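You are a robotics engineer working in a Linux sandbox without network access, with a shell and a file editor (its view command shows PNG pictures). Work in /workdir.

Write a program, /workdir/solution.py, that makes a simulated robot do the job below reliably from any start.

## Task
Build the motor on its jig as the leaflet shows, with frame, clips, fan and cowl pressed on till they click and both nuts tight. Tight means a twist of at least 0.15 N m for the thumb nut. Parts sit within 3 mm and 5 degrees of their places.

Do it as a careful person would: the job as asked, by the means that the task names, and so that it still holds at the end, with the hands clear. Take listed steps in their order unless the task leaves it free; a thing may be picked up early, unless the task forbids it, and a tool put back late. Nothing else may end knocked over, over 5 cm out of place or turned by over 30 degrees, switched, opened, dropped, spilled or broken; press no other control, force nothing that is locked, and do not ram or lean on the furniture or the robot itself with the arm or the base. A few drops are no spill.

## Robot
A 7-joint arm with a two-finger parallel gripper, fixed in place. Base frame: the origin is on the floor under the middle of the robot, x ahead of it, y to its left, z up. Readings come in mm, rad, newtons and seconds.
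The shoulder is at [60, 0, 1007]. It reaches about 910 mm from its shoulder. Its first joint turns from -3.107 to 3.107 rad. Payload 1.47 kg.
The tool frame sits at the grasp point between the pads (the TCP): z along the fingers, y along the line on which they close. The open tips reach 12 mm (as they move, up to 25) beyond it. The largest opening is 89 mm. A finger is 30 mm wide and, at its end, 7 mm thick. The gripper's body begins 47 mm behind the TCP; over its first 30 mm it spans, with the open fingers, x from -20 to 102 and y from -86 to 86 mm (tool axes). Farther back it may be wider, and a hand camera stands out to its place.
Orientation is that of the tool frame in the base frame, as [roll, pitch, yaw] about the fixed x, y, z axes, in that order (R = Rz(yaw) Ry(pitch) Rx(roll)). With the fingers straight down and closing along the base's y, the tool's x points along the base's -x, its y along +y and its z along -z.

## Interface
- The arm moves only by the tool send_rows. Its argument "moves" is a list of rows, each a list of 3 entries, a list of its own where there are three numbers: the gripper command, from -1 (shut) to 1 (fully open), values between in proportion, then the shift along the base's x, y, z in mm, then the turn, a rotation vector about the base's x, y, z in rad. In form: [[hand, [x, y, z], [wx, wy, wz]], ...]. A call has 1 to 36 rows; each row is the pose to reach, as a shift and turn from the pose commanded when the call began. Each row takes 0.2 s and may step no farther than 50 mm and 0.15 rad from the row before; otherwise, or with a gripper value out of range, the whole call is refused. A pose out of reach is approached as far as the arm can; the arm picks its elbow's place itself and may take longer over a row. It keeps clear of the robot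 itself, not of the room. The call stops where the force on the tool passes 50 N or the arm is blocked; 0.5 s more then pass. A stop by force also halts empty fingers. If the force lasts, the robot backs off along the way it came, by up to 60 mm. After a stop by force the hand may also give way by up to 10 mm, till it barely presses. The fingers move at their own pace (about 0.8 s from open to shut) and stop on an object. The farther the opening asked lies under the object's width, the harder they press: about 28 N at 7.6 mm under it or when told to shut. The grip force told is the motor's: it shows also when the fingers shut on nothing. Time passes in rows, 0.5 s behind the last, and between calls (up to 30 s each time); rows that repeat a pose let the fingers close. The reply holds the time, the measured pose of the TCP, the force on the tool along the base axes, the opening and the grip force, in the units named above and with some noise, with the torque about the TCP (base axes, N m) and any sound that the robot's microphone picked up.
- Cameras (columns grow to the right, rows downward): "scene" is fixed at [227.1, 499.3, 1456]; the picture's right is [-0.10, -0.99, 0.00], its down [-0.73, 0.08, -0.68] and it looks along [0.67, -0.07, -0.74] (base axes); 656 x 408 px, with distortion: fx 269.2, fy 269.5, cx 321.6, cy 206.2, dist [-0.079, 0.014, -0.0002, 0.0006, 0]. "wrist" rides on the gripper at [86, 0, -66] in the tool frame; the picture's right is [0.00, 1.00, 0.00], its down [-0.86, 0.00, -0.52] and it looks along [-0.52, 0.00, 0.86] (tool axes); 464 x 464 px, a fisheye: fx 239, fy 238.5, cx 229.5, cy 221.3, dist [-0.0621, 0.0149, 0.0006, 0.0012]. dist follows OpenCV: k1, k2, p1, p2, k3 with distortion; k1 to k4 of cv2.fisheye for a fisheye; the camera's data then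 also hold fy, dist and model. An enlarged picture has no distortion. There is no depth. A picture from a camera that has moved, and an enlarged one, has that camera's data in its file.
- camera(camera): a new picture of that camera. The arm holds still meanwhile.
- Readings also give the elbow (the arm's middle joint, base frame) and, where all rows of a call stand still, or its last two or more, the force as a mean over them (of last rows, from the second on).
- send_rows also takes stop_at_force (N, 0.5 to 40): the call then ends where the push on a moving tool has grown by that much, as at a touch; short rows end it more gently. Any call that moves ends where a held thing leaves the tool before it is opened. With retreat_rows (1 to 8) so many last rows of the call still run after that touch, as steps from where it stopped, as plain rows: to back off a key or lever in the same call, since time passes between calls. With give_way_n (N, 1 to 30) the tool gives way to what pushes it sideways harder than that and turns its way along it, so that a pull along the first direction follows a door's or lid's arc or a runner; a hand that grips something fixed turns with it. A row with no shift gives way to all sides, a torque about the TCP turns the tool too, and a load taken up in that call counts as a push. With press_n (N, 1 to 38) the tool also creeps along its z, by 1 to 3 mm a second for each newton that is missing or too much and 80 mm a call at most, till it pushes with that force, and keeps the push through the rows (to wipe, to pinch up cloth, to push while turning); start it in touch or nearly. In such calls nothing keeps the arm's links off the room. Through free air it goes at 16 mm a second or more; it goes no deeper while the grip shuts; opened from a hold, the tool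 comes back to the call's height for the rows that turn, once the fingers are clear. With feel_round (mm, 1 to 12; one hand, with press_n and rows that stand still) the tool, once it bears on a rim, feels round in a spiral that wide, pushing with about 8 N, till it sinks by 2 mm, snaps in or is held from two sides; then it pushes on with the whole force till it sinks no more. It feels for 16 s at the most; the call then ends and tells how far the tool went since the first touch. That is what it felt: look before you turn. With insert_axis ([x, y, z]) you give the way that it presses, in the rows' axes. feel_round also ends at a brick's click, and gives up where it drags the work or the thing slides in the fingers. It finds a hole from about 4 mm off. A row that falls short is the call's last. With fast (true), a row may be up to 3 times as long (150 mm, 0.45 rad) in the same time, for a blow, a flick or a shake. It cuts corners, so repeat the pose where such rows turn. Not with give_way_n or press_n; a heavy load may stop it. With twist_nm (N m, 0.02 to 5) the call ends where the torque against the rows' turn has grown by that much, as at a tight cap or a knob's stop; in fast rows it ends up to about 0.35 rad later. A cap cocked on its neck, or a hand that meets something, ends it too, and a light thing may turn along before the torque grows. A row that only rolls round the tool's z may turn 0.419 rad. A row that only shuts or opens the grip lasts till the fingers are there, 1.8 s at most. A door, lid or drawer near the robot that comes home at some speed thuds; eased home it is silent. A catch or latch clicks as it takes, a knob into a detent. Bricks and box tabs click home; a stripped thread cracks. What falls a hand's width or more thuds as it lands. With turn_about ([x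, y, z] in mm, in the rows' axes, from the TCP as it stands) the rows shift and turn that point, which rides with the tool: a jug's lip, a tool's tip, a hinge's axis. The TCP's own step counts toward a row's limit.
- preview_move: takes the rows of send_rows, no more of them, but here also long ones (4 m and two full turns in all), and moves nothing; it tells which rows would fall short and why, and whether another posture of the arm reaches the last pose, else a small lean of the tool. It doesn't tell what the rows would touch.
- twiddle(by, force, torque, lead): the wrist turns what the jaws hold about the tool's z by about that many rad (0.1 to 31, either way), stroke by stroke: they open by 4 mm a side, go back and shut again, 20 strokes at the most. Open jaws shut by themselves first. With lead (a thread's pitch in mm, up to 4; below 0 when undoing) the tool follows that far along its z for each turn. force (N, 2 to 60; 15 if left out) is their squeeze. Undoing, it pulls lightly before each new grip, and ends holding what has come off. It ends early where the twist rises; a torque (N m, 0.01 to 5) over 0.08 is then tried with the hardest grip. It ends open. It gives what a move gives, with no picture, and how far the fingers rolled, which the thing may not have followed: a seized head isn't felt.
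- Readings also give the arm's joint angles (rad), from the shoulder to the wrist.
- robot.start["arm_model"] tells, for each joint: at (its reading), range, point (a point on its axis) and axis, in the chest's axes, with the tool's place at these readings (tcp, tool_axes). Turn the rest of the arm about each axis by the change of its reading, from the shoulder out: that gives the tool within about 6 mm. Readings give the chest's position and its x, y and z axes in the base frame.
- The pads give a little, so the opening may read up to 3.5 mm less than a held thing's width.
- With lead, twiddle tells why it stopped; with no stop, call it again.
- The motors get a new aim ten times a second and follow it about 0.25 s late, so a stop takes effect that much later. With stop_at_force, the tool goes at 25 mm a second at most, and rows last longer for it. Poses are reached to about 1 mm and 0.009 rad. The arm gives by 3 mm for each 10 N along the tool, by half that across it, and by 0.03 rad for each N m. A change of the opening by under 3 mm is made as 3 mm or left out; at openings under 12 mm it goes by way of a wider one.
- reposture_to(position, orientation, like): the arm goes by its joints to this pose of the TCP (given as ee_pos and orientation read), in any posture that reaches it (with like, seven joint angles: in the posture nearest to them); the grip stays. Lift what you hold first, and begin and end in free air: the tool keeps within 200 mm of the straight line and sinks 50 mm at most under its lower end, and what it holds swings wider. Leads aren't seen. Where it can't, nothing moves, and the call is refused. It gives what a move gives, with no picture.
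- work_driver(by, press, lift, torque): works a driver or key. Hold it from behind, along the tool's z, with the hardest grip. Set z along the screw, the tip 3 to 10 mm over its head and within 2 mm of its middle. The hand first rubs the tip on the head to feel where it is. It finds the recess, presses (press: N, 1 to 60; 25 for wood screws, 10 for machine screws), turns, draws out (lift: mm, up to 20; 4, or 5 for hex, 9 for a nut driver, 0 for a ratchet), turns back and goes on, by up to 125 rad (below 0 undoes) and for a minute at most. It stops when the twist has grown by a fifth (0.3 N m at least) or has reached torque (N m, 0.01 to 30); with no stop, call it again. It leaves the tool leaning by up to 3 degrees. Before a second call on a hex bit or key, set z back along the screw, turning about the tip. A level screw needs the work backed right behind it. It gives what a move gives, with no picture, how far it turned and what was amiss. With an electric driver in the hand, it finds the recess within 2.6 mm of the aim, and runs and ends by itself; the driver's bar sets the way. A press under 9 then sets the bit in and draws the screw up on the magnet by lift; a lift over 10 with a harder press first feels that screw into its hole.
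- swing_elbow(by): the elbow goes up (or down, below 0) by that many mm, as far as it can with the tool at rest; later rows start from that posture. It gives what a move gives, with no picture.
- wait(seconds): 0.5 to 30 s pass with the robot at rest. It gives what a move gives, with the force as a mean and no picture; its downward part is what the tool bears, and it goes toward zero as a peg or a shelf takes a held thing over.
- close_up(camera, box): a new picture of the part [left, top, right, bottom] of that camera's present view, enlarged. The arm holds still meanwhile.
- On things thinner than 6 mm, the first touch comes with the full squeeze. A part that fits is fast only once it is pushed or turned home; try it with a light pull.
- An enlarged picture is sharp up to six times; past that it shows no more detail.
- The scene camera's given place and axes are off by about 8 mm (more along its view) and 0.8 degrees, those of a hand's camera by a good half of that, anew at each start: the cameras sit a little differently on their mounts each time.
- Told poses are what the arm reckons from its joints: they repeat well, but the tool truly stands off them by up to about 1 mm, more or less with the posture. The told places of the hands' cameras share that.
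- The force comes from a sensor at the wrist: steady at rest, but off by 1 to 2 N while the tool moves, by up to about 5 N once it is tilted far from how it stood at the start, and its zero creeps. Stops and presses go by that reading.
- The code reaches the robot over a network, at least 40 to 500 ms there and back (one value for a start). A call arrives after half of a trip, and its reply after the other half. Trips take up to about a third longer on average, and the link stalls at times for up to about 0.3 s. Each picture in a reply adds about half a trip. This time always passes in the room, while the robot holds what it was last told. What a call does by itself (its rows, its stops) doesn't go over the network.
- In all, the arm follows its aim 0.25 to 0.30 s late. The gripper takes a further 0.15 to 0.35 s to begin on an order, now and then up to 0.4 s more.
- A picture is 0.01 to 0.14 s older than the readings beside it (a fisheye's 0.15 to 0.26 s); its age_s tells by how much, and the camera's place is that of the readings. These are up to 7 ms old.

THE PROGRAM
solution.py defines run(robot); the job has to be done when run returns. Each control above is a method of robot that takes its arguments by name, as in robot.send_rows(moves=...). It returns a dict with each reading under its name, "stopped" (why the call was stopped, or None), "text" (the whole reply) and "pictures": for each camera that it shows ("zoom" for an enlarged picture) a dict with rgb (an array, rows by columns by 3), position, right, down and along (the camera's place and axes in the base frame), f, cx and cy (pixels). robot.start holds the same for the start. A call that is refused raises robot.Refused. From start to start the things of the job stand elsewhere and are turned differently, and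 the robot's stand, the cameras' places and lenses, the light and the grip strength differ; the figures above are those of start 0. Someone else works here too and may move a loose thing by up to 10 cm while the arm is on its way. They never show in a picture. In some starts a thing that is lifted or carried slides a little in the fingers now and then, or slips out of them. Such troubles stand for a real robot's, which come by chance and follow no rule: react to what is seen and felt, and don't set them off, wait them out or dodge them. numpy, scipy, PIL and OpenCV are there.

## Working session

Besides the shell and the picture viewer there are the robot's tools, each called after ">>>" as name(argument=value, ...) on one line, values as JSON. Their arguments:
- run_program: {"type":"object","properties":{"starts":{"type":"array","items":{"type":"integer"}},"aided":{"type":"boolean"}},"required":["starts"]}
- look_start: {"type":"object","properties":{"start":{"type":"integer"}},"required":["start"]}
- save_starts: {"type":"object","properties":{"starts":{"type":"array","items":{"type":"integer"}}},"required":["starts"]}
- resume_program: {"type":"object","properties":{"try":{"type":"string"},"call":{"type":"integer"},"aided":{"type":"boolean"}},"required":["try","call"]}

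Start 0 reads:
time_s: 0.0
ee_pos: [448.6, -113.5, 997.7]
orientation: [-3.141, 0.002, 3.141]
wrist_force: [0.0, 0.0, 0.0]
moment: [0.0, 0.0, 0.0]
opening: 88.8
grasp_force: 0.1
joint angles: [-0.742, -0.26, 0.415, 2.199, 0.113, 1.182, 2.759]
elbow: [53.0, 35.1, 1302.1]
chest position: [0.1, 0.0, 1007.0]
chest axes: [[1.0, 0.0, 0.0], [0.0, 1.0, 0.0], [0.0, 0.0, 1.0]]
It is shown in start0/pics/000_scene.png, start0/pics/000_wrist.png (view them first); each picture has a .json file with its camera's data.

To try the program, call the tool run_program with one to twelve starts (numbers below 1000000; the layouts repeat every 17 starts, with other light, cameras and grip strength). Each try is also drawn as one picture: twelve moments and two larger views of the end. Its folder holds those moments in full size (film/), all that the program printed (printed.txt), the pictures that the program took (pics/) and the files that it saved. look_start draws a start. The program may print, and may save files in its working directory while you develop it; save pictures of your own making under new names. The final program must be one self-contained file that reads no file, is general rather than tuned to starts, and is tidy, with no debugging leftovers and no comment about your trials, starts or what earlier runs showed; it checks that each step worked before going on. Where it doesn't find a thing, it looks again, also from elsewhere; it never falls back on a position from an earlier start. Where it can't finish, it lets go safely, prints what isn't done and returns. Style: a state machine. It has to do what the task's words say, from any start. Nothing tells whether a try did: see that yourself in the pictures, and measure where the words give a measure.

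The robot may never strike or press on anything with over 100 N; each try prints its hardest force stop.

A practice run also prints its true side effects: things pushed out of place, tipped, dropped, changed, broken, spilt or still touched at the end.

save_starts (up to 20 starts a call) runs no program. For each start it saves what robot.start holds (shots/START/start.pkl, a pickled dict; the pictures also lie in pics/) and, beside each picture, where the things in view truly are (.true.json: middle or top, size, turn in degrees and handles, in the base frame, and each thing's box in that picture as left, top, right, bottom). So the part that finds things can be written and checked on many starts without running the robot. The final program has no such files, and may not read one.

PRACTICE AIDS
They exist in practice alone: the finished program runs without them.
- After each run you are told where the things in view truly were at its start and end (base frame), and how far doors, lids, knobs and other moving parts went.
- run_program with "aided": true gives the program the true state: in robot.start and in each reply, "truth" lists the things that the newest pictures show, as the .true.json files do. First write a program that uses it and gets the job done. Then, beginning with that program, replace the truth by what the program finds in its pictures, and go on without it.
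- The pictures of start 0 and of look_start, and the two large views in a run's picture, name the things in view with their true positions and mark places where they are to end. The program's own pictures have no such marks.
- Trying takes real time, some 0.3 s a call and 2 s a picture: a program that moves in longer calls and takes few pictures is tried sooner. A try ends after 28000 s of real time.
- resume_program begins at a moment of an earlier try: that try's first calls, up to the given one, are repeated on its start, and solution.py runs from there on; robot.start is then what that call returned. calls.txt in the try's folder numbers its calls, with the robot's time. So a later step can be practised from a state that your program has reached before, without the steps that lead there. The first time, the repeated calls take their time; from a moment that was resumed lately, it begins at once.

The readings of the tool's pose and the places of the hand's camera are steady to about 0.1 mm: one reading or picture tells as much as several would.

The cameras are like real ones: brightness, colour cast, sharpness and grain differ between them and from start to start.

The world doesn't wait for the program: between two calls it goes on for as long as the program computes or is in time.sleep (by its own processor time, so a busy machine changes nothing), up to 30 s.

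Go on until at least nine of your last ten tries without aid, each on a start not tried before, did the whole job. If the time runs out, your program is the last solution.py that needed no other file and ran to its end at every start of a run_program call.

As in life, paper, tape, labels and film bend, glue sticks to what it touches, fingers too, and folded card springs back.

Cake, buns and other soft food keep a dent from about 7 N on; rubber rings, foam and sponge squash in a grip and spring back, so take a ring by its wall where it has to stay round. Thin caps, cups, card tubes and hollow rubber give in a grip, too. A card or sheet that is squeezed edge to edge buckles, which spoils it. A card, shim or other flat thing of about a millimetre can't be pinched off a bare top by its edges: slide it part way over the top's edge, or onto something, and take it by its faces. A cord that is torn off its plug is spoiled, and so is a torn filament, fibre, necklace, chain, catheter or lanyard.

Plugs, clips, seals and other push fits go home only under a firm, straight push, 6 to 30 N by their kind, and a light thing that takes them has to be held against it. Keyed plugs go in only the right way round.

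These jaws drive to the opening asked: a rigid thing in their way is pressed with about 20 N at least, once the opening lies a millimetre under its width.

```bash
cd /workdir; ls -laR . | head -50; cat start0/pics/*.json
```

```text
.:
total 16
drwxr-xr-x  4 agent agent 4096 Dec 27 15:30 .
drwxr-xr-x 22 root  root  4096 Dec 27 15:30 ..
drwxr-xr-x  2 agent agent 4096 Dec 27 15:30 pics
drwxr-xr-x  3 agent agent 4096 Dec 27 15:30 start0

./pics:
total 8
drwxr-xr-x 2 agent agent 4096 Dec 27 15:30 .
drwxr-xr-x 4 agent agent 4096 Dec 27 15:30 ..

./start0:
total 12
drwxr-xr-x 3 agent agent 4096 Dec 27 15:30 .
drwxr-xr-x 4 agent agent 4096 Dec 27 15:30 ..
drwxr-xr-x 2 agent agent 4096 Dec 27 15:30 pics

./start0/pics:
total 704
drwxr-xr-x 2 agent agent   4096 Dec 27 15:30 .
drwxr-xr-x 3 agent agent   4096 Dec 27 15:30 ..
-rw-r--r-- 1 agent agent    274 Jan  1  1970 000_scene.json
-rw-r--r-- 1 agent agent 389885 Jan  1  1970 000_scene.png
-rw-r--r-- 1 agent agent    271 Jan  1  1970 000_wrist.json
-rw-r--r-- 1 agent agent 310008 Jan  1  1970 000_wrist.png
{"position": [227.1, 499.3, 1456.0], "right": [-0.1024, -0.9947, 0.0], "down": [-0.7316, 0.0753, -0.6775], "along": [0.6739, -0.0694, -0.7355], "f": 269.2, "cx": 321.6, "cy": 206.2, "fy": 269.5, "dist": [-0.079, 0.014, -0.0002, 0.0006, 0], "model": "radial", "age_s": 0.131}{"position": [362.1, -114.5, 1064.2], "right": [-0.0008, 1.0, -0.0003], "down": [0.8551, 0.0008, 0.5186], "along": [0.5186, 0.0001, -0.8551], "f": 239.0, "cx": 229.5, "cy": 221.3, "fy": 238.5, "dist": [-0.0621, 0.0149, 0.0006, 0.0012], "model": "fisheye", "age_s": 0.231}
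```

View /workdir/start0/pics/000_scene.png

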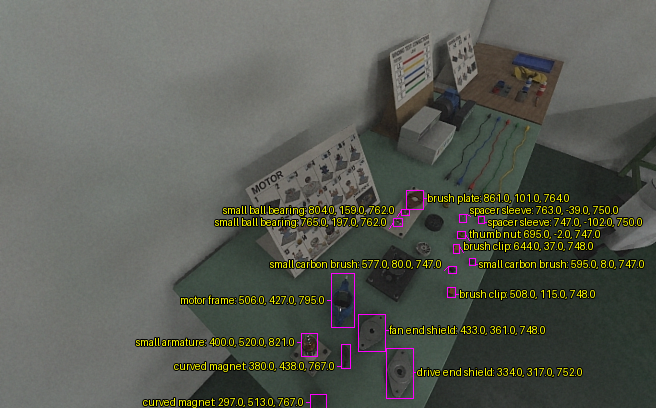

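View /workdir/start0/pics/000_wrist.png

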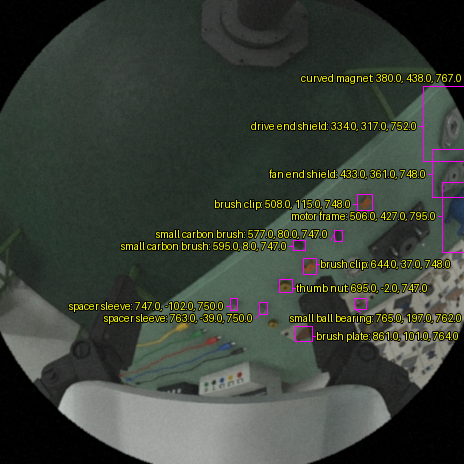

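>>> save_starts(starts=[0,1,2,3,4,5,6,7,8,9,10,11,12,13,14,15,16])

```text
shots/0: start.pkl, pics/000_scene.true.json, pics/000_wrist.true.json
shots/1: start.pkl, pics/000_scene.true.json, pics/000_wrist.true.json
shots/2: start.pkl, pics/000_scene.true.json, pics/000_wrist.true.json
shots/3: start.pkl, pics/000_scene.true.json, pics/000_wrist.true.json
shots/4: start.pkl, pics/000_scene.true.json, pics/000_wrist.true.json
shots/5: start.pkl, pics/000_scene.true.json, pics/000_wrist.true.json
shots/6: start.pkl, pics/000_scene.true.json, pics/000_wrist.true.json
shots/7: start.pkl, pics/000_scene.true.json, pics/000_wrist.true.json
shots/8: start.pkl, pics/000_scene.true.json, pics/000_wrist.true.json
shots/9: start.pkl, pics/000_scene.true.json, pics/000_wrist.true.json
shots/10: start.pkl, pics/000_scene.true.json, pics/000_wrist.true.json
shots/11: start.pkl, pics/000_scene.true.json, pics/000_wrist.true.json
shots/12: start.pkl, pics/000_scene.true.json, pics/000_wrist.true.json
shots/13: start.pkl, pics/000_scene.true.json, pics/000_wrist.true.json
shots/14: start.pkl, pics/000_scene.true.json, pics/000_wrist.true.json
shots/15: start.pkl, pics/000_scene.true.json, pics/000_wrist.true.json
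shots/16: start.pkl, pics/000_scene.true.json, pics/000_wrist.true.json
```

```bash
cd /workdir; nproc; free -g; python3 -V; python3 -c "import cv2, numpy, scipy; print(cv2.__version__, numpy.__version__, scipy.__version__)"; pip list 2>/dev/null; which gcc g++ cc clang
```

```text
2
               total        used        free      shared  buff/cache   available
Mem:               3           0           3           0           0           3
Swap:              0           0           0
Python 3.13.15
4.12.0 2.3.5 1.16.1which: no gcc in (/usr/local/sbin:/usr/local/bin:/usr/sbin:/usr/bin:/sbin:/bin)
which: no g++ in (/usr/local/sbin:/usr/local/bin:/usr/sbin:/usr/bin:/sbin:/bin)
which: no cc in (/usr/local/sbin:/usr/local/bin:/usr/sbin:/usr/bin:/sbin:/bin)
which: no clang in (/usr/local/sbin:/usr/local/bin:/usr/sbin:/usr/bin:/sbin:/bin)
```

```bash
cd /workdir; ls -R shots/0; cat shots/0/pics/000_scene.true.json; echo; cat shots/0/pics/000_wrist.true.json; python3 -c "
import pickle
s=pickle.load(open('shots/0/start.pkl','rb'))
for k,v in s.items():
    if k=='pictures':
        for c,p in v.items():
            print(c,{a:(b if a!='rgb' else b.shape) for a,b in p.items()})
    else: print(k,v)
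"
```

```text
shots/0:
pics
start.pkl

shots/0/pics:
000_scene.json
000_scene.png
000_scene.true.json
000_wrist.json
000_wrist.png
000_wrist.true.json
{"time_s": 0.0, "things": [{"name": "drive end shield", "centre": [334.0, 317.0, 752.0], "size": [108.0, 58.0, 24.0], "yaw": -24.0, "tilt": 0, "foot_top_z": [740.0, 764.0], "box": [386, 348, 413, 398]}, {"name": "small ball bearing", "centre": [765.0, 197.0, 762.0], "size": [26.0, 26.0, 8.0], "yaw": -45.0, "tilt": 0, "foot_top_z": [758.0, 766.0], "box": [393, 218, 402, 226]}, {"name": "small ball bearing", "centre": [804.0, 159.0, 762.0], "size": [26.0, 26.0, 8.0], "yaw": -43.0, "tilt": 0, "foot_top_z": [758.0, 766.0], "box": [401, 209, 409, 215]}, {"name": "curved magnet", "centre": [297.0, 513.0, 767.0], "size": [41.0, 14.0, 54.0], "yaw": -61.0, "tilt": 0, "foot_top_z": [740.0, 794.0], "box": [310, 394, 326, 410]}, {"name": "curved magnet", "centre": [380.0, 438.0, 767.0], "size": [41.0, 14.0, 54.0], "yaw": 177.0, "tilt": 0, "foot_top_z": [740.0, 794.0], "box": [341, 344, 350, 368]}, {"name": "small armature", "centre": [400.0, 520.0, 821.0], "size": [35.0, 35.0, 146.0], "yaw": -45.0, "tilt": 0, "foot_top_z": [748.0, 894.0], "box": [301, 333, 317, 356]}, {"name": "brush plate", "centre": [861.0, 101.0, 764.0], "size": [108.0, 58.0, 11.0], "yaw": -45.0, "tilt": 0, "foot_top_z": [758.0, 769.0], "box": [406, 190, 423, 209]}, {"name": "small carbon brush", "centre": [577.0, 80.0, 747.0], "size": [10.0, 15.0, 14.0], "yaw": -69.0, "tilt": 0, "foot_top_z": [740.0, 754.0], "box": [448, 266, 456, 273]}, {"name": "spacer sleeve", "centre": [763.0, -39.0, 750.0], "size": [15.0, 15.0, 20.0], "yaw": -66.0, "tilt": 0, "foot_top_z": [740.0, 760.0], "box": [459, 214, 466, 222]}, {"name": "small carbon brush", "centre": [595.0, 8.0, 747.0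], "size": [10.0, 15.0, 14.0], "yaw": -24.0, "tilt": 0, "foot_top_z": [740.0, 754.0], "box": [469, 258, 475, 265]}, {"name": "spacer sleeve", "centre": [747.0, -102.0, 750.0], "size": [15.0, 15.0, 20.0], "yaw": -66.0, "tilt": 0, "foot_top_z": [740.0, 760.0], "box": [478, 216, 484, 223]}, {"name": "fan end shield", "centre": [433.0, 361.0, 748.0], "size": [108.0, 58.0, 16.0], "yaw": -45.0, "tilt": 0, "foot_top_z": [740.0, 756.0], "box": [358, 314, 385, 351]}, {"name": "motor frame", "centre": [506.0, 427.0, 795.0], "size": [106.0, 58.0, 110.0], "yaw": -19.0, "tilt": 0, "foot_top_z": [740.0, 850.0], "box": [331, 273, 354, 327]}, {"name": "brush clip", "centre": [508.0, 115.0, 748.0], "size": [19.0, 13.0, 17.0], "yaw": -36.0, "tilt": 0, "foot_top_z": [740.0, 757.0], "box": [447, 287, 455, 297]}, {"name": "thumb nut", "centre": [695.0, -2.0, 747.0], "size": [23.0, 23.0, 15.0], "yaw": -30.0, "tilt": 0, "foot_top_z": [740.0, 755.0], "box": [457, 231, 465, 238]}, {"name": "brush clip", "centre": [644.0, 37.0, 748.0], "size": [19.0, 13.0, 17.0], "yaw": -32.0, "tilt": 0, "foot_top_z": [740.0, 757.0], "box": [453, 244, 459, 253]}]}
{"time_s": 0.0, "things": [{"name": "drive end shield", "centre": [334.0, 317.0, 752.0], "size": [108.0, 58.0, 24.0], "yaw": -24.0, "tilt": 0, "foot_top_z": [740.0, 764.0], "box": [423, 86, 476, 161]}, {"name": "small ball bearing", "centre": [765.0, 197.0, 762.0], "size": [26.0, 26.0, 8.0], "yaw": -45.0, "tilt": 0, "foot_top_z": [758.0, 766.0], "box": [354, 298, 366, 309]}, {"name": "small ball bearing", "centre": [804.0, 159.0, 762.0], "size": [26.0, 26.0, 8.0], "yaw": -43.0, "tilt": 0, "foot_top_z": [758.0, 766.0]}, {"name": "curved magnet", "centre": [297.0, 513.0, 767.0], "size": [41.0, 14.0, 54.0], "yaw": -61.0, "tilt": 0, "foot_top_z": [740.0, 794.0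]}, {"name": "curved magnet", "centre": [380.0, 438.0, 767.0], "size": [41.0, 14.0, 54.0], "yaw": 177.0, "tilt": 0, "foot_top_z": [740.0, 794.0], "box": [466, 146, 484, 173]}, {"name": "small armature", "centre": [400.0, 520.0, 821.0], "size": [35.0, 35.0, 146.0], "yaw": -45.0, "tilt": 0, "foot_top_z": [748.0, 894.0]}, {"name": "brush plate", "centre": [861.0, 101.0, 764.0], "size": [108.0, 58.0, 11.0], "yaw": -45.0, "tilt": 0, "foot_top_z": [758.0, 769.0], "box": [295, 326, 312, 341]}, {"name": "small carbon brush", "centre": [577.0, 80.0, 747.0], "size": [10.0, 15.0, 14.0], "yaw": -69.0, "tilt": 0, "foot_top_z": [740.0, 754.0], "box": [334, 230, 342, 241]}, {"name": "spacer sleeve", "centre": [763.0, -39.0, 750.0], "size": [15.0, 15.0, 20.0], "yaw": -66.0, "tilt": 0, "foot_top_z": [740.0, 760.0], "box": [259, 302, 267, 314]}, {"name": "small carbon brush", "centre": [595.0, 8.0, 747.0], "size": [10.0, 15.0, 14.0], "yaw": -24.0, "tilt": 0, "foot_top_z": [740.0, 754.0], "box": [293, 240, 305, 250]}, {"name": "spacer sleeve", "centre": [747.0, -102.0, 750.0], "size": [15.0, 15.0, 20.0], "yaw": -66.0, "tilt": 0, "foot_top_z": [740.0, 760.0], "box": [230, 298, 237, 310]}, {"name": "fan end shield", "centre": [433.0, 361.0, 748.0], "size": [108.0, 58.0, 16.0], "yaw": -45.0, "tilt": 0, "foot_top_z": [740.0, 756.0], "box": [432, 149, 469, 197]}, {"name": "motor frame", "centre": [506.0, 427.0, 795.0], "size": [106.0, 58.0, 110.0], "yaw": -19.0, "tilt": 0, "foot_top_z": [740.0, 850.0], "box": [442, 182, 486, 252]}, {"name": "brush clip", "centre": [508.0, 115.0, 748.0], "size": [19.0, 13.0, 17.0], "yaw": -36.0, "tilt": 0, "foot_top_z": [740.0, 757.0], "box": [357, 194, 372, 210]}, {"name": "thumb nut", "centre": [695.0, -2.0, 747.0], "size": [23.0, 23.0, 15.0], "yaw": -30.0, "tilt":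 0, "foot_top_z": [740.0, 755.0], "box": [279, 279, 292, 292]}, {"name": "brush clip", "centre": [644.0, 37.0, 748.0], "size": [19.0, 13.0, 17.0], "yaw": -32.0, "tilt": 0, "foot_top_z": [740.0, 757.0], "box": [303, 258, 316, 274]}]}stopped None
text time_s: 0.0
ee_pos: [448.6, -113.5, 997.7]
orientation: [-3.141, 0.002, 3.141]
wrist_force: [0.0, 0.0, 0.0]
moment: [0.0, 0.0, 0.0]
opening: 88.8
grasp_force: 0.1
joint angles: [-0.742, -0.26, 0.415, 2.199, 0.113, 1.182, 2.759]
elbow: [53.0, 35.1, 1302.1]
chest position: [0.1, 0.0, 1007.0]
chest axes: [[1.0, 0.0, 0.0], [0.0, 1.0, 0.0], [0.0, 0.0, 1.0]]
time_s 0.0
ee_pos [448.6, -113.5, 997.7]
orientation [-3.141, 0.002, 3.141]
wrist_force [0.0, 0.0, 0.0]
moment [0.0, 0.0, 0.0]
opening 88.8
grasp_force 0.1
joint angles [-0.742, -0.26, 0.415, 2.199, 0.113, 1.182, 2.759]
elbow [53.0, 35.1, 1302.1]
chest position [0.1, 0.0, 1007.0]
chest axes [[1.0, 0.0, 0.0], [0.0, 1.0, 0.0], [0.0, 0.0, 1.0]]
scene {'position': array([ 227.1,  499.3, 1456. ]), 'right': array([-0.1024, -0.9947,  0.    ]), 'down': array([-0.7316,  0.0753, -0.6775]), 'along': array([ 0.6739, -0.0694, -0.7355]), 'f': 269.2, 'cx': 321.6, 'cy': 206.2, 'fy': 269.5, 'dist': array([-0.079 ,  0.014 , -0.0002,  0.0006,  0.    ]), 'model': 'radial', 'age_s': 0.131, 'rgb': (408, 656, 3)}
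wrist {'position': array([ 362.1, -114.5, 1064.2]), 'right': array([-8.e-04,  1.e+00, -3.e-04]), 'down': array([8.551e-01, 8.000e-04, 5.186e-01]), 'along': array([ 5.186e-01,  1.000e-04, -8.551e-01]), 'f': 239.0, 'cx': 229.5, 'cy': 221.3, 'fy': 238.5, 'dist': array([-0.0621,  0.0149,  0.0006,  0.0012]), 'model': 'fisheye', 'age_s': 0.231, 'rgb': (464, 464, 3)}
arm_model {'at': [-0.74159, -0.2604, 0.41591, 2.19964, 0.1131, 1.18124, 2.76006], 'range': [[-3.05433, 3.05433], [-2.02458, 2.05949], [-3.05433, 3.05433], [-0.05236, 3.15905], [-3.05433, 3.05433], [-1.65806, 3.10669], [-3.05433, 3.05433]], 'point': [[60.0, 0.0, 0.0], [60.0, 0.0, 0.0], [4.4, 51.0, 283.1], [52.9, 35.3, 295.5], [377.5, -85.4, 237.3], [377.5, -85.4, 237.3], [448.3, -113.7, 140.5]], 'axis': [[0.0, 0.0, 1.0], [0.6755, 0.7374, 0.0], [-0.1899, 0.174, 0.9663], [0.33, 0.9382, -0.1041], [0.8595, -0.3442, -0.3779], [0.3719, 0.9283, 0.0004], [0.0021, -0.0004, -1.0]], 'slides': [False, False, False, False, False, False, False], 'tcp': [448.6, -113.7, -9.3], 'tool_axes': [[-1.0, -0.0003, -0.0021], [-0.0003, 1.0, -0.0004], [0.0021, -0.0004, -1.0]]}
```

```bash
cd /workdir; mkdir -p dev; python3 -c "
from PIL import Image
ims=[Image.open(f'shots/{i}/pics/000_scene.png') for i in range(17)]
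for part in range(3):
    W=Image.new('RGB',(656*2,408*3))
    for k,im in enumerate(ims[part*6:part*6+6]):
        W.paste(im,((k%2)*656,(k//2)*408))
    W.save(f'dev/scenes{part}.png')
"
```

```text
(no output)
```

View /workdir/dev/scenes0.png

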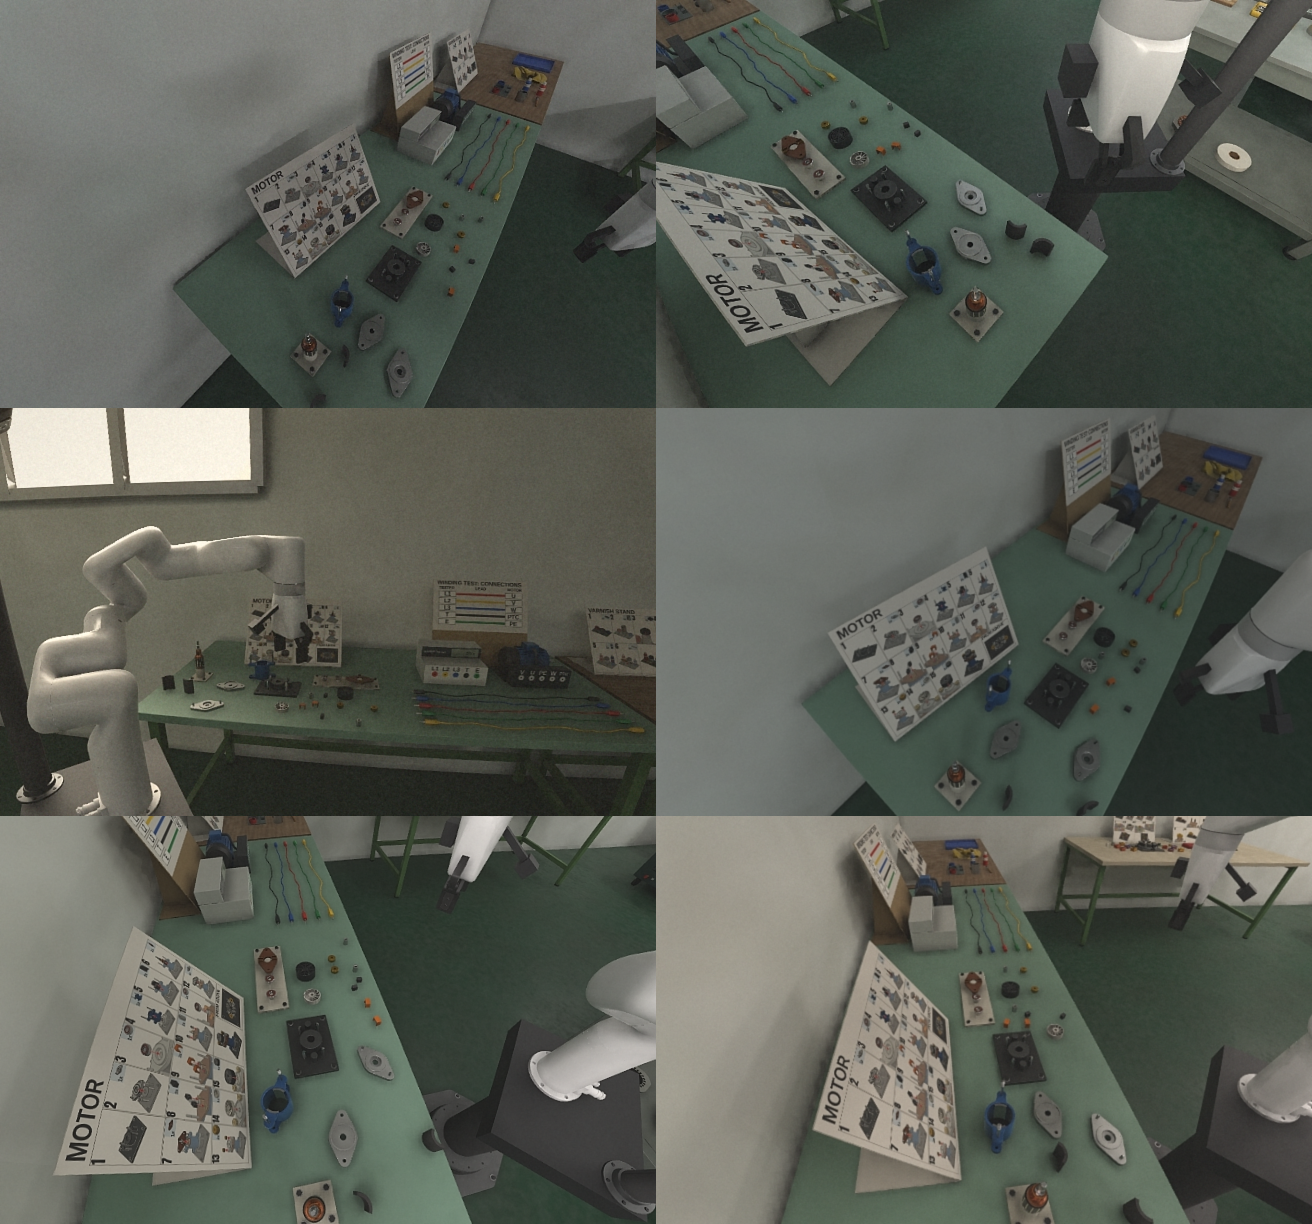

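View /workdir/dev/scenes1.png

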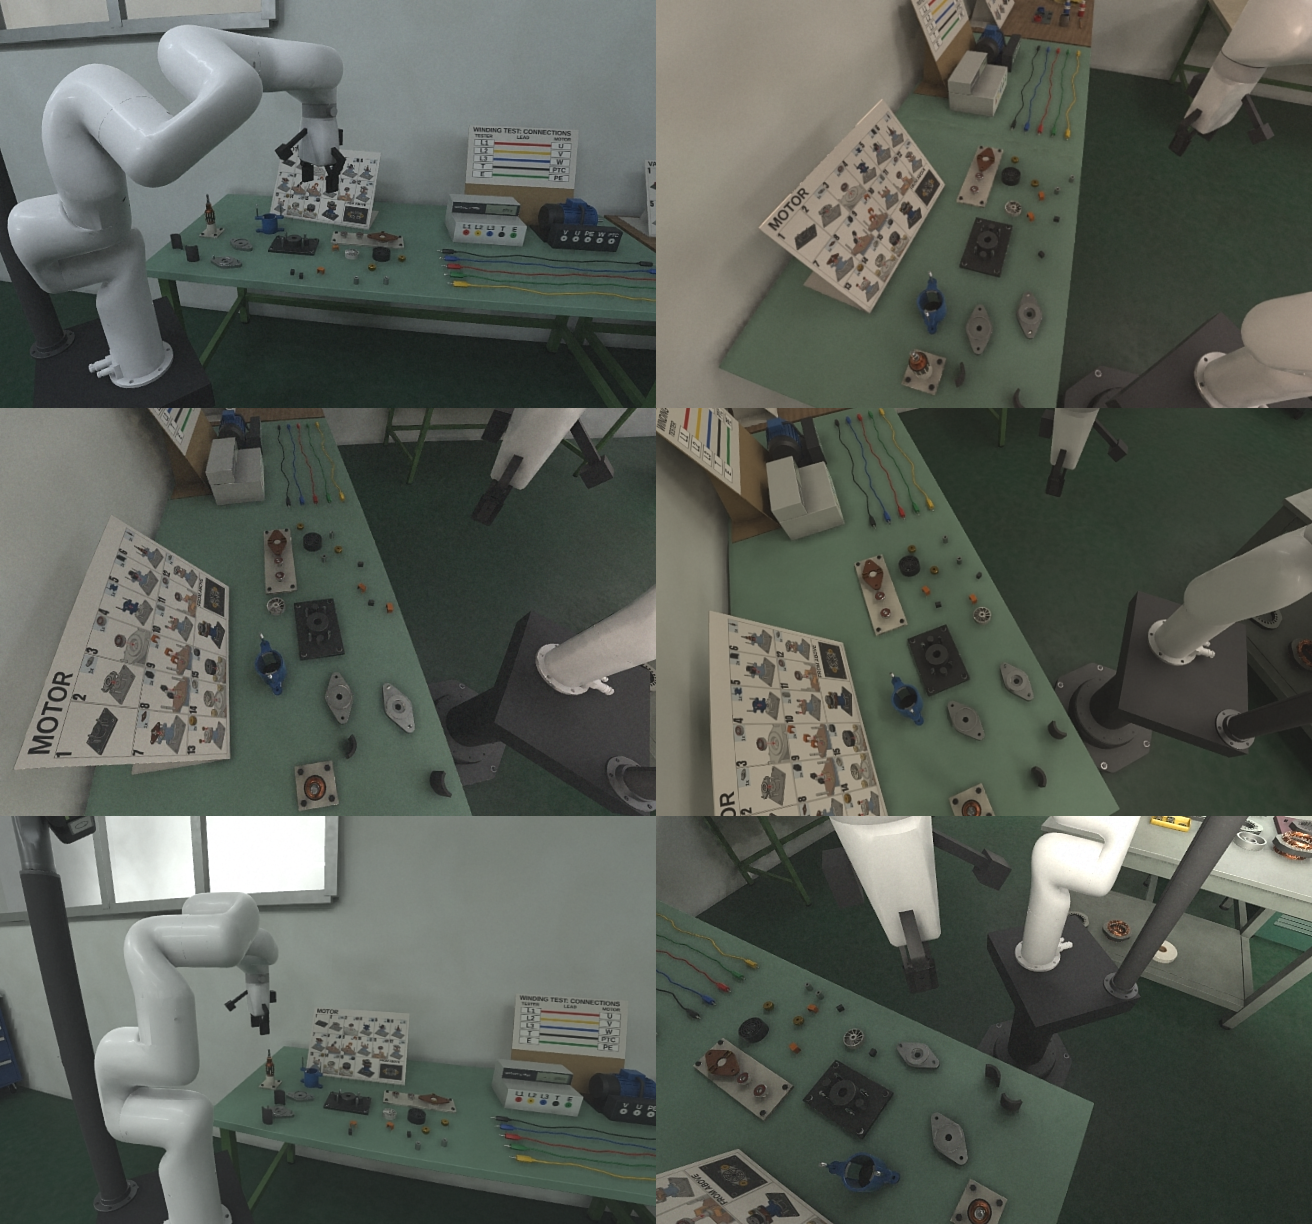

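View /workdir/dev/scenes2.png

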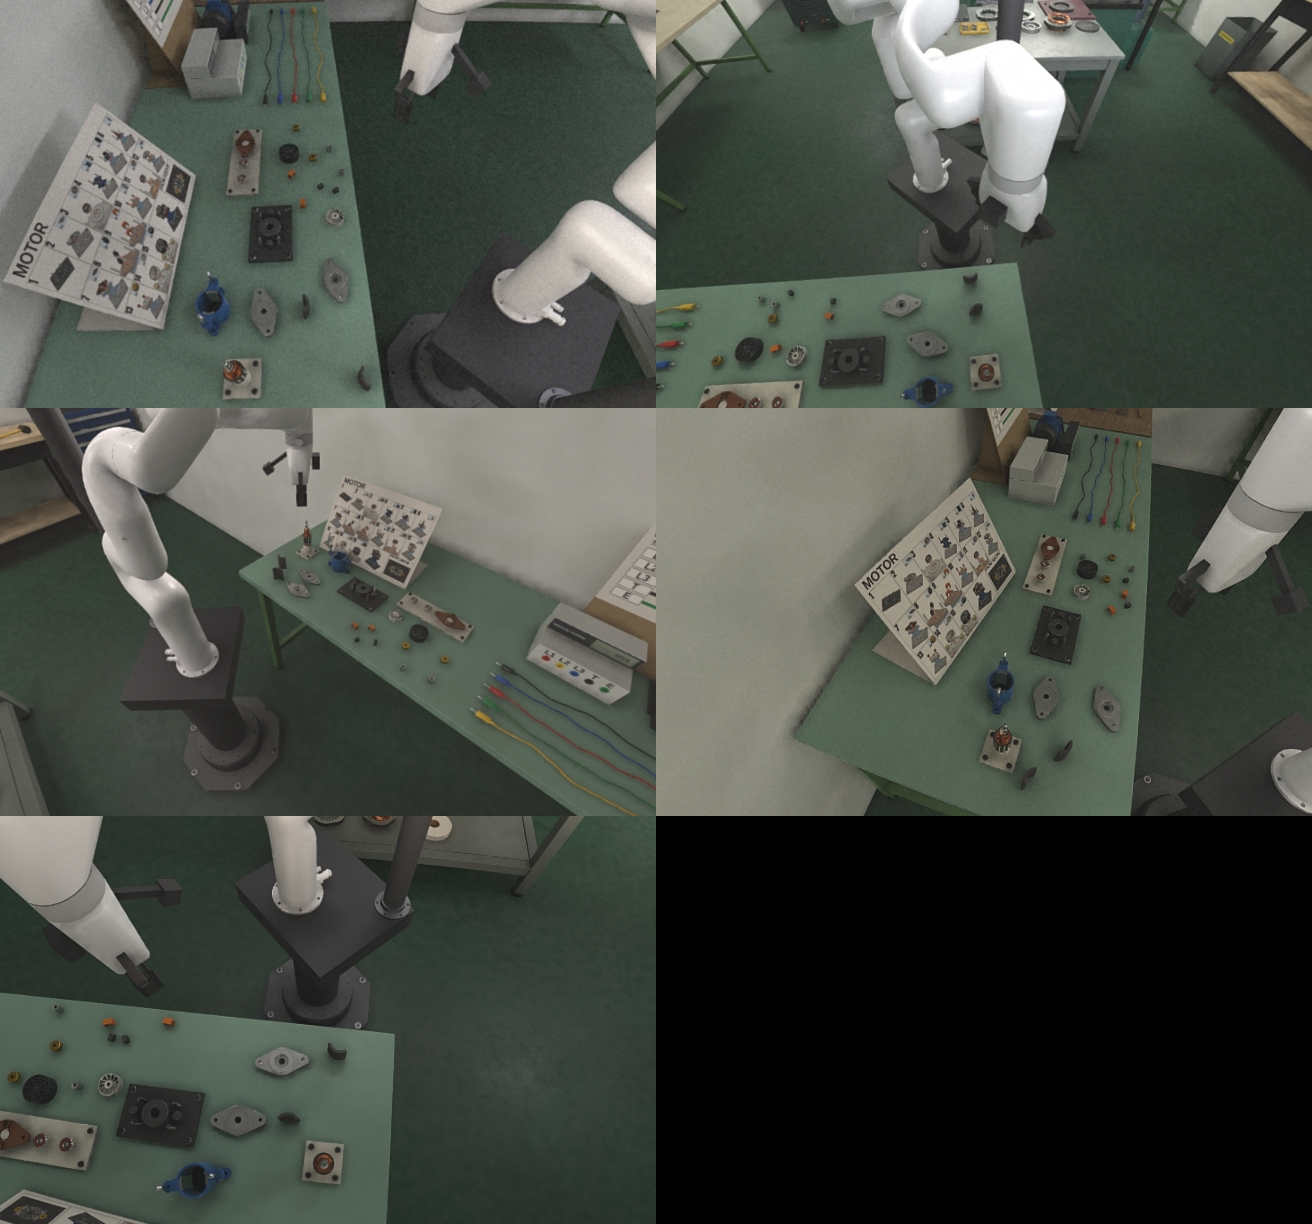

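```bash
cd /workdir; python3 -c "
import json,pickle
for i in range(17):
    s=pickle.load(open(f'shots/{i}/start.pkl','rb'))
    print('==',i,s['ee_pos'],s['orientation'],s['joint angles'],s['chest position'],s['opening'], s['arm_model']['point'][0])
    w=s['pictures']['wrist']; print('   wrist',w['position'],w['f'],w['cx'],w['cy'],w['dist'],w['rgb'].shape)
    d={}
    for c in ['scene','wrist']:
        for t in json.load(open(f'shots/{i}/pics/000_{c}.true.json'))['things']:
            d[(t['name'],tuple(t['centre']))]=t
    if i<5:
      for k in sorted(d):
        t=d[k]; print('     ',t['name'],t['centre'],t['size'],t['yaw'],t['tilt'],t['foot_top_z'],{a:b for a,b in t.items() if a not in ('name','centre','size','yaw','tilt','foot_top_z','box')})
    else: print('     ',sorted(set(k[0] for k in d)), set(t['foot_top_z'][0] for t in d.values()))
"
```

```text
== 0 [448.6, -113.5, 997.7] [-3.141, 0.002, 3.141] [-0.742, -0.26, 0.415, 2.199, 0.113, 1.182, 2.759] [0.1, 0.0, 1007.0] 88.8 [60.0, 0.0, 0.0]
   wrist [ 362.1 -114.5 1064.2] 239.0 229.5 221.3 [-0.0621  0.0149  0.0006  0.0012] (464, 464, 3)
      brush clip [508.0, 115.0, 748.0] [19.0, 13.0, 17.0] -36.0 0 [740.0, 757.0] {}
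      brush clip [644.0, 37.0, 748.0] [19.0, 13.0, 17.0] -32.0 0 [740.0, 757.0] {}
      brush plate [861.0, 101.0, 764.0] [108.0, 58.0, 11.0] -45.0 0 [758.0, 769.0] {}
      curved magnet [297.0, 513.0, 767.0] [41.0, 14.0, 54.0] -61.0 0 [740.0, 794.0] {}
      curved magnet [380.0, 438.0, 767.0] [41.0, 14.0, 54.0] 177.0 0 [740.0, 794.0] {}
      drive end shield [334.0, 317.0, 752.0] [108.0, 58.0, 24.0] -24.0 0 [740.0, 764.0] {}
      fan end shield [433.0, 361.0, 748.0] [108.0, 58.0, 16.0] -45.0 0 [740.0, 756.0] {}
      motor frame [506.0, 427.0, 795.0] [106.0, 58.0, 110.0] -19.0 0 [740.0, 850.0] {}
      small armature [400.0, 520.0, 821.0] [35.0, 35.0, 146.0] -45.0 0 [748.0, 894.0] {}
      small ball bearing [765.0, 197.0, 762.0] [26.0, 26.0, 8.0] -45.0 0 [758.0, 766.0] {}
      small ball bearing [804.0, 159.0, 762.0] [26.0, 26.0, 8.0] -43.0 0 [758.0, 766.0] {}
      small carbon brush [577.0, 80.0, 747.0] [10.0, 15.0, 14.0] -69.0 0 [740.0, 754.0] {}
      small carbon brush [595.0, 8.0, 747.0] [10.0, 15.0, 14.0] -24.0 0 [740.0, 754.0] {}
      spacer sleeve [747.0, -102.0, 750.0] [15.0, 15.0, 20.0] -66.0 0 [740.0, 760.0] {}
      spacer sleeve [763.0, -39.0, 750.0] [15.0, 15.0, 20.0] -66.0 0 [740.0, 760.0] {}
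      thumb nut [695.0, -2.0, 747.0] [23.0, 23.0, 15.0] -30.0 0 [740.0, 755.0] {}
== 1 [256.2, 393.2, 1041.6] [-3.14, -0.002, 3.14] [1.087, -0.134, 0.019, 1.972, 0.003, 1.306, -2.035] [-0.1, 0.1, 1007.0] 88.9 [60.0, 0.0, 0.0]
   wrist [ 169.1  392.9 1108.4] 239.0 229.5 221.3 [-0.0621  0.0149  0.0006  0.0012] (464, 464, 3)
      brush clip [593.0, 100.0, 748.0] [19.0, 13.0, 17.0] -10.0 0 [740.0, 757.0] {}
      brush clip [630.0, 115.0, 748.0] [19.0, 13.0, 17.0] -24.0 0 [740.0, 757.0] {}
      brush plate [861.0, 101.0, 764.0] [108.0, 58.0, 11.0] -45.0 0 [758.0, 769.0] {}
      curved magnet [266.0, 403.0, 767.0] [41.0, 14.0, 54.0] 165.0 0 [740.0, 794.0] {}
      curved magnet [314.0, 364.0, 767.0] [41.0, 14.0, 54.0] -17.0 0 [740.0, 794.0] {}
      drive end shield [404.0, 265.0, 752.0] [108.0, 58.0, 24.0] -58.0 0 [740.0, 764.0] {}
      fan end shield [408.0, 385.0, 748.0] [108.0, 58.0, 16.0] -46.0 0 [740.0, 756.0] {}
      motor frame [495.0, 436.0, 795.0] [106.0, 58.0, 110.0] -59.0 0 [740.0, 850.0] {}
      small armature [400.0, 520.0, 821.0] [35.0, 35.0, 146.0] -45.0 0 [748.0, 894.0] {}
      small ball bearing [765.0, 197.0, 762.0] [26.0, 26.0, 8.0] -45.0 0 [758.0, 766.0] {}
      small ball bearing [804.0, 158.0, 762.0] [26.0, 26.0, 8.0] -45.0 0 [758.0, 766.0] {}
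      small carbon brush [542.0, 54.0, 747.0] [10.0, 15.0, 14.0] -39.0 0 [740.0, 754.0] {}
      small carbon brush [575.0, 20.0, 747.0] [10.0, 15.0, 14.0] -67.0 0 [740.0, 754.0] {}
      spacer sleeve [630.0, -58.0, 750.0] [15.0, 15.0, 20.0] -42.0 0 [740.0, 760.0] {}
      spacer sleeve [743.0, -76.0, 750.0] [15.0, 15.0, 20.0] -48.0 0 [740.0, 760.0] {}
      thumb nut [697.0, -2.0, 747.0] [23.0, 23.0, 15.0] -42.0 0 [740.0, 755.0] {}
== 2 [462.0, -28.0, 1011.2] [-3.141, 0.0, -3.14] [1.408, 1.093, -2.063, 2.086, 0.911, 1.709, 2.292] [-0.1, 0.0, 1006.9] 88.8 [60.0, 0.0, 0.0]
   wrist [ 375.   -27.8 1077.9] 239.0 229.5 221.3 [-0.0621  0.0149  0.0006  0.0012] (464, 464, 3)
      brush clip [588.0, 95.0, 748.0] [19.0, 13.0, 17.0] -49.0 0 [740.0, 757.0] {}
      brush clip [629.0, 80.0, 748.0] [19.0, 13.0, 17.0] -54.0 0 [740.0, 757.0] {}
      brush plate [861.0, 101.0, 764.0] [108.0, 58.0, 11.0] -45.0 0 [758.0, 769.0] {}
      curved magnet [272.0, 496.0, 767.0] [41.0, 14.0, 54.0] -17.0 0 [740.0, 794.0] {}
      curved magnet [321.0, 425.0, 767.0] [41.0, 14.0, 54.0] 131.0 0 [740.0, 794.0] {}
      drive end shield [341.0, 290.0, 752.0] [108.0, 58.0, 24.0] -25.0 0 [740.0, 764.0] {}
      fan end shield [459.0, 370.0, 748.0] [108.0, 58.0, 16.0] -43.0 0 [740.0, 756.0] {}
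      motor frame [599.0, 382.0, 795.0] [106.0, 58.0, 110.0] -29.0 0 [740.0, 850.0] {}
      small armature [400.0, 520.0, 821.0] [35.0, 35.0, 146.0] -45.0 0 [748.0, 894.0] {}
      small ball bearing [765.0, 197.0, 762.0] [26.0, 26.0, 8.0] -45.0 0 [758.0, 766.0] {}
      small ball bearing [804.0, 158.0, 762.0] [26.0, 26.0, 8.0] -45.0 0 [758.0, 766.0] {}
      small carbon brush [604.0, 13.0, 747.0] [10.0, 15.0, 14.0] -55.0 0 [740.0, 754.0] {}
      small carbon brush [696.0, 106.0, 747.0] [10.0, 15.0, 14.0] -69.0 0 [740.0, 754.0] {}
      spacer sleeve [652.0, 132.0, 750.0] [15.0, 15.0, 20.0] -15.0 0 [740.0, 760.0] {}
      spacer sleeve [666.0, -86.0, 750.0] [15.0, 15.0, 20.0] -35.0 0 [740.0, 760.0] {}
      thumb nut [690.0, 23.0, 747.0] [23.0, 23.0, 15.0] -58.0 0 [740.0, 755.0] {}
== 3 [438.6, 82.0, 1005.3] [3.138, 0.002, 3.141] [1.538, -0.733, -1.03, 2.196, -0.618, 1.412, -2.384] [0.2, 0.2, 1007.0] 88.7 [60.0, 0.0, 0.0]
   wrist [ 352.    82.5 1071.9] 239.0 229.5 221.3 [-0.0621  0.0149  0.0006  0.0012] (464, 464, 3)
      brush clip [541.0, 174.0, 748.0] [19.0, 13.0, 17.0] -55.0 0 [740.0, 757.0] {}
      brush clip [612.0, 103.0, 748.0] [19.0, 13.0, 17.0] -71.0 0 [740.0, 757.0] {}
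      brush plate [861.0, 101.0, 764.0] [108.0, 58.0, 11.0] -45.0 0 [758.0, 769.0] {}
      curved magnet [326.0, 266.0, 767.0] [41.0, 14.0, 54.0] -68.0 0 [740.0, 794.0] {}
      curved magnet [359.0, 420.0, 767.0] [41.0, 14.0, 54.0] 161.0 0 [740.0, 794.0] {}
      drive end shield [426.0, 229.0, 752.0] [108.0, 58.0, 24.0] -41.0 0 [740.0, 764.0] {}
      fan end shield [488.0, 404.0, 748.0] [108.0, 58.0, 16.0] -44.0 0 [740.0, 756.0] {}
      motor frame [605.0, 408.0, 795.0] [106.0, 58.0, 110.0] -38.0 0 [740.0, 850.0] {}
      small armature [400.0, 520.0, 821.0] [35.0, 35.0, 146.0] -45.0 0 [748.0, 894.0] {}
      small ball bearing [765.0, 197.0, 762.0] [26.0, 26.0, 8.0] -45.0 0 [758.0, 766.0] {}
      small ball bearing [804.0, 158.0, 762.0] [26.0, 26.0, 8.0] -45.0 0 [758.0, 766.0] {}
      small carbon brush [534.0, 86.0, 747.0] [10.0, 15.0, 14.0] -41.0 0 [740.0, 754.0] {}
      small carbon brush [643.0, 14.0, 747.0] [10.0, 15.0, 14.0] -69.0 0 [740.0, 754.0] {}
      spacer sleeve [668.0, -13.0, 750.0] [15.0, 15.0, 20.0] -73.0 0 [740.0, 760.0] {}
      spacer sleeve [696.0, 100.0, 750.0] [15.0, 15.0, 20.0] -44.0 0 [740.0, 760.0] {}
      thumb nut [700.0, 26.0, 747.0] [23.0, 23.0, 15.0] -47.0 0 [740.0, 755.0] {}
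== 4 [460.0, -56.4, 1028.0] [3.141, 0.002, -3.14] [-1.658, -0.853, 1.08, 2.072, 0.728, 1.564, 2.367] [0.1, 0.1, 1006.9] 88.7 [60.0, 0.0, 0.0]
   wrist [ 374.1  -56.6 1094.3] 239.0 229.5 221.3 [-0.0621  0.0149  0.0006  0.0012] (464, 464, 3)
      brush clip [492.0, 105.0, 748.0] [19.0, 13.0, 17.0] -34.0 0 [740.0, 757.0] {}
      brush clip [540.0, 68.0, 748.0] [19.0, 13.0, 17.0] -55.0 0 [740.0, 757.0] {}
      brush plate [861.0, 101.0, 764.0] [108.0, 58.0, 11.0] -45.0 0 [758.0, 769.0] {}
      curved magnet [271.0, 309.0, 767.0] [41.0, 14.0, 54.0] -33.0 0 [740.0, 794.0] {}
      curved magnet [334.0, 466.0, 767.0] [41.0, 14.0, 54.0] 160.0 0 [740.0, 794.0] {}
      drive end shield [442.0, 211.0, 752.0] [108.0, 58.0, 24.0] -15.0 0 [740.0, 764.0] {}
      fan end shield [420.0, 392.0, 748.0] [108.0, 58.0, 16.0] -55.0 0 [740.0, 756.0] {}
      motor frame [563.0, 416.0, 795.0] [106.0, 58.0, 110.0] -68.0 0 [740.0, 850.0] {}
      small armature [400.0, 520.0, 821.0] [35.0, 35.0, 146.0] -45.0 0 [748.0, 894.0] {}
      small ball bearing [765.0, 197.0, 762.0] [26.0, 26.0, 8.0] -45.0 0 [758.0, 766.0] {}
      small ball bearing [804.0, 158.0, 762.0] [26.0, 26.0, 8.0] -45.0 0 [758.0, 766.0] {}
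      small carbon brush [596.0, 40.0, 747.0] [10.0, 15.0, 14.0] -40.0 0 [740.0, 754.0] {}
      small carbon brush [600.0, 6.0, 747.0] [10.0, 15.0, 14.0] -47.0 0 [740.0, 754.0] {}
      spacer sleeve [630.0, -24.0, 750.0] [15.0, 15.0, 20.0] -65.0 0 [740.0, 760.0] {}
      spacer sleeve [717.0, -113.0, 750.0] [15.0, 15.0, 20.0] -24.0 0 [740.0, 760.0] {}
      thumb nut [678.0, 15.0, 747.0] [23.0, 23.0, 15.0] -36.0 0 [740.0, 755.0] {}
== 5 [411.4, -125.5, 1028.3] [-3.141, 0.0, -3.142] [-0.621, -0.368, 0.237, 2.22, 0.089, 1.283, 2.717] [0.2, -0.1, 1007.0] 88.8 [60.0, 0.0, 0.0]
   wrist [ 325.8 -125.6 1095. ] 239.0 229.5 221.3 [-0.0621  0.0149  0.0006  0.0012] (464, 464, 3)
      ['brush clip', 'brush plate', 'curved magnet', 'drive end shield', 'fan end shield', 'motor frame', 'small armature', 'small ball bearing', 'small carbon brush', 'spacer sleeve', 'thumb nut'] {740.0, 748.0, 758.0}
== 6 [504.3, -17.9, 1058.6] [-3.14, 0.0, 3.142] [1.543, -0.623, -1.21, 1.873, -0.579, 1.527, -2.705] [-0.0, -0.1, 1007.1] 88.8 [60.0, 0.0, 0.0]
   wrist [ 417.8  -18.4 1125.2] 239.0 229.5 221.3 [-0.0621  0.0149  0.0006  0.0012] (464, 464, 3)
      ['brush clip', 'brush plate', 'curved magnet', 'drive end shield', 'fan end shield', 'motor frame', 'small armature', 'small ball bearing', 'small carbon brush', 'spacer sleeve', 'thumb nut'] {740.0, 748.0, 758.0}
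== 7 [443.0, -134.4, 1047.6] [-3.14, 0.004, -3.14] [-0.78, -0.274, 0.389, 2.072, 0.105, 1.323, 2.709] [0.1, -0.1, 1007.1] 88.8 [60.0, 0.0, 0.0]
   wrist [ 357.2 -134.7 1114. ] 239.0 229.5 221.3 [-0.0621  0.0149  0.0006  0.0012] (464, 464, 3)
      ['brush clip', 'brush plate', 'curved magnet', 'drive end shield', 'fan end shield', 'motor frame', 'small armature', 'small ball bearing', 'small carbon brush', 'spacer sleeve', 'thumb nut'] {740.0, 748.0, 758.0}
== 8 [401.6, 39.0, 1058.0] [-3.142, 0.0, -3.141] [1.396, -0.871, -0.843, 2.173, -0.609, 1.625, -2.409] [-0.2, 0.0, 1006.9] 88.8 [60.0, 0.0, 0.0]
   wrist [ 314.9   39.5 1124.5] 239.0 229.5 221.3 [-0.0621  0.0149  0.0006  0.0012] (464, 464, 3)
      ['brush clip', 'brush plate', 'curved magnet', 'drive end shield', 'fan end shield', 'motor frame', 'small armature', 'small ball bearing', 'small carbon brush', 'spacer sleeve', 'thumb nut'] {740.0, 748.0, 758.0}
== 9 [450.5, -105.5, 1045.1] [3.142, 0.002, -3.141] [-0.742, -0.281, 0.419, 2.08, 0.117, 1.319, 2.773] [0.1, -0.1, 1007.0] 88.8 [60.0, 0.0, 0.0]
   wrist [ 364.  -106.1 1111.4] 239.0 229.5 221.3 [-0.0621  0.0149  0.0006  0.0012] (464, 464, 3)
      ['brush clip', 'brush plate', 'curved magnet', 'drive end shield', 'fan end shield', 'motor frame', 'small armature', 'small ball bearing', 'small carbon brush', 'spacer sleeve', 'thumb nut'] {740.0, 748.0, 758.0}
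== 10 [336.4, 413.6, 1020.7] [-3.141, 0.0, -3.141] [0.972, 0.066, 0.009, 1.808, -0.002, 1.267, -2.159] [-0.1, -0.1, 1007.0] 88.7 [60.0, 0.0, 0.0]
   wrist [ 249.5  413.5 1087.4] 239.0 229.5 221.3 [-0.0621  0.0149  0.0006  0.0012] (464, 464, 3)
      ['brush clip', 'brush plate', 'curved magnet', 'drive end shield', 'fan end shield', 'motor frame', 'small armature', 'small ball bearing', 'small carbon brush', 'spacer sleeve', 'thumb nut'] {740.0, 748.0, 758.0}
== 11 [391.5, 245.9, 1069.4] [-3.141, 0.0, -3.141] [0.782, -0.227, -0.127, 1.984, -0.03, 1.382, -2.478] [-0.1, 0.1, 1007.0] 88.8 [60.0, 0.0, 0.0]
   wrist [ 305.3  246.6 1136.2] 239.0 229.5 221.3 [-0.0621  0.0149  0.0006  0.0012] (464, 464, 3)
      ['brush clip', 'brush plate', 'curved magnet', 'drive end shield', 'fan end shield', 'motor frame', 'small armature', 'small ball bearing', 'small carbon brush', 'spacer sleeve', 'thumb nut'] {740.0, 748.0, 758.0}
== 12 [428.4, -6.8, 1069.0] [3.14, 0.0, 3.141] [1.34, -0.813, -0.909, 2.073, -0.611, 1.63, -2.567] [-0.1, 0.0, 1007.1] 88.9 [60.0, 0.0, 0.0]
   wrist [ 342.3   -7.8 1135.8] 239.0 229.5 221.3 [-0.0621  0.0149  0.0006  0.0012] (464, 464, 3)
      ['brush clip', 'brush plate', 'curved magnet', 'drive end shield', 'fan end shield', 'motor frame', 'small armature', 'small ball bearing', 'small carbon brush', 'spacer sleeve', 'thumb nut'] {740.0, 748.0, 758.0}
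== 13 [190.9, 392.2, 1045.5] [3.14, 0.0, -3.141] [1.243, -0.223, 0.005, 2.051, 0.002, 1.312, -1.894] [-0.0, -0.1, 1007.0] 88.8 [60.0, 0.0, 0.0]
   wrist [ 104.6  391.5 1112.1] 239.0 229.5 221.3 [-0.0621  0.0149  0.0006  0.0012] (464, 464, 3)
      ['brush clip', 'brush plate', 'curved magnet', 'drive end shield', 'fan end shield', 'motor frame', 'small armature', 'small ball bearing', 'small carbon brush', 'spacer sleeve', 'thumb nut'] {740.0, 748.0, 758.0}
== 14 [389.2, 365.8, 1066.9] [3.142, 0.0, -3.141] [0.834, 0.044, 0.003, 1.703, 0.0, 1.395, -2.304] [-0.0, 0.1, 1007.0] 88.8 [60.0, 0.0, 0.0]
   wrist [ 302.   365.2 1133.7] 239.0 229.5 221.3 [-0.0621  0.0149  0.0006  0.0012] (464, 464, 3)
      ['brush clip', 'brush plate', 'curved magnet', 'drive end shield', 'fan end shield', 'motor frame', 'small armature', 'small ball bearing', 'small carbon brush', 'spacer sleeve', 'thumb nut'] {740.0, 748.0, 758.0}
== 15 [385.1, 196.6, 1081.7] [3.142, 0.0, 3.141] [1.042, -0.368, -0.405, 2.046, -0.143, 1.438, -2.461] [-0.0, -0.0, 1007.0] 88.8 [60.0, 0.0, 0.0]
   wrist [ 299.2  196.1 1148.4] 239.0 229.5 221.3 [-0.0621  0.0149  0.0006  0.0012] (464, 464, 3)
      ['brush clip', 'brush plate', 'curved magnet', 'drive end shield', 'fan end shield', 'motor frame', 'small armature', 'small ball bearing', 'small carbon brush', 'spacer sleeve', 'thumb nut'] {740.0, 748.0, 758.0}
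== 16 [442.8, 134.3, 1003.1] [-3.141, 0.0, 3.142] [1.543, -0.51, -1.016, 2.162, -0.447, 1.295, -2.423] [-0.3, 0.0, 1007.1] 88.8 [60.0, 0.0, 0.0]
   wrist [ 356.6  135.  1069.5] 239.0 229.5 221.3 [-0.0621  0.0149  0.0006  0.0012] (464, 464, 3)
      ['brush clip', 'brush plate', 'curved magnet', 'drive end shield', 'fan end shield', 'motor frame', 'small armature', 'small ball bearing', 'small carbon brush', 'spacer sleeve', 'thumb nut'] {740.0, 748.0, 758.0}
```

```bash
cd /workdir; cat > solution.py <<'EOF'
import numpy as np
from PIL import Image
def run(robot):
    s=robot.start
    print(s.get('truth'))
    boxes=[(260,140,390,230),(270,145,330,190),(320,145,385,195),(268,180,330,226),(320,185,382,230),(160,185,290,285),(260,220,420,300)]
    for i,b in enumerate(boxes):
        r=robot.close_up(camera='scene',box=list(b))
        print(r['text'])
        p=r['pictures']['zoom']
        print({k:(v if k!='rgb' else v.shape) for k,v in p.items()})
EOF
```

```text
(no output)
```

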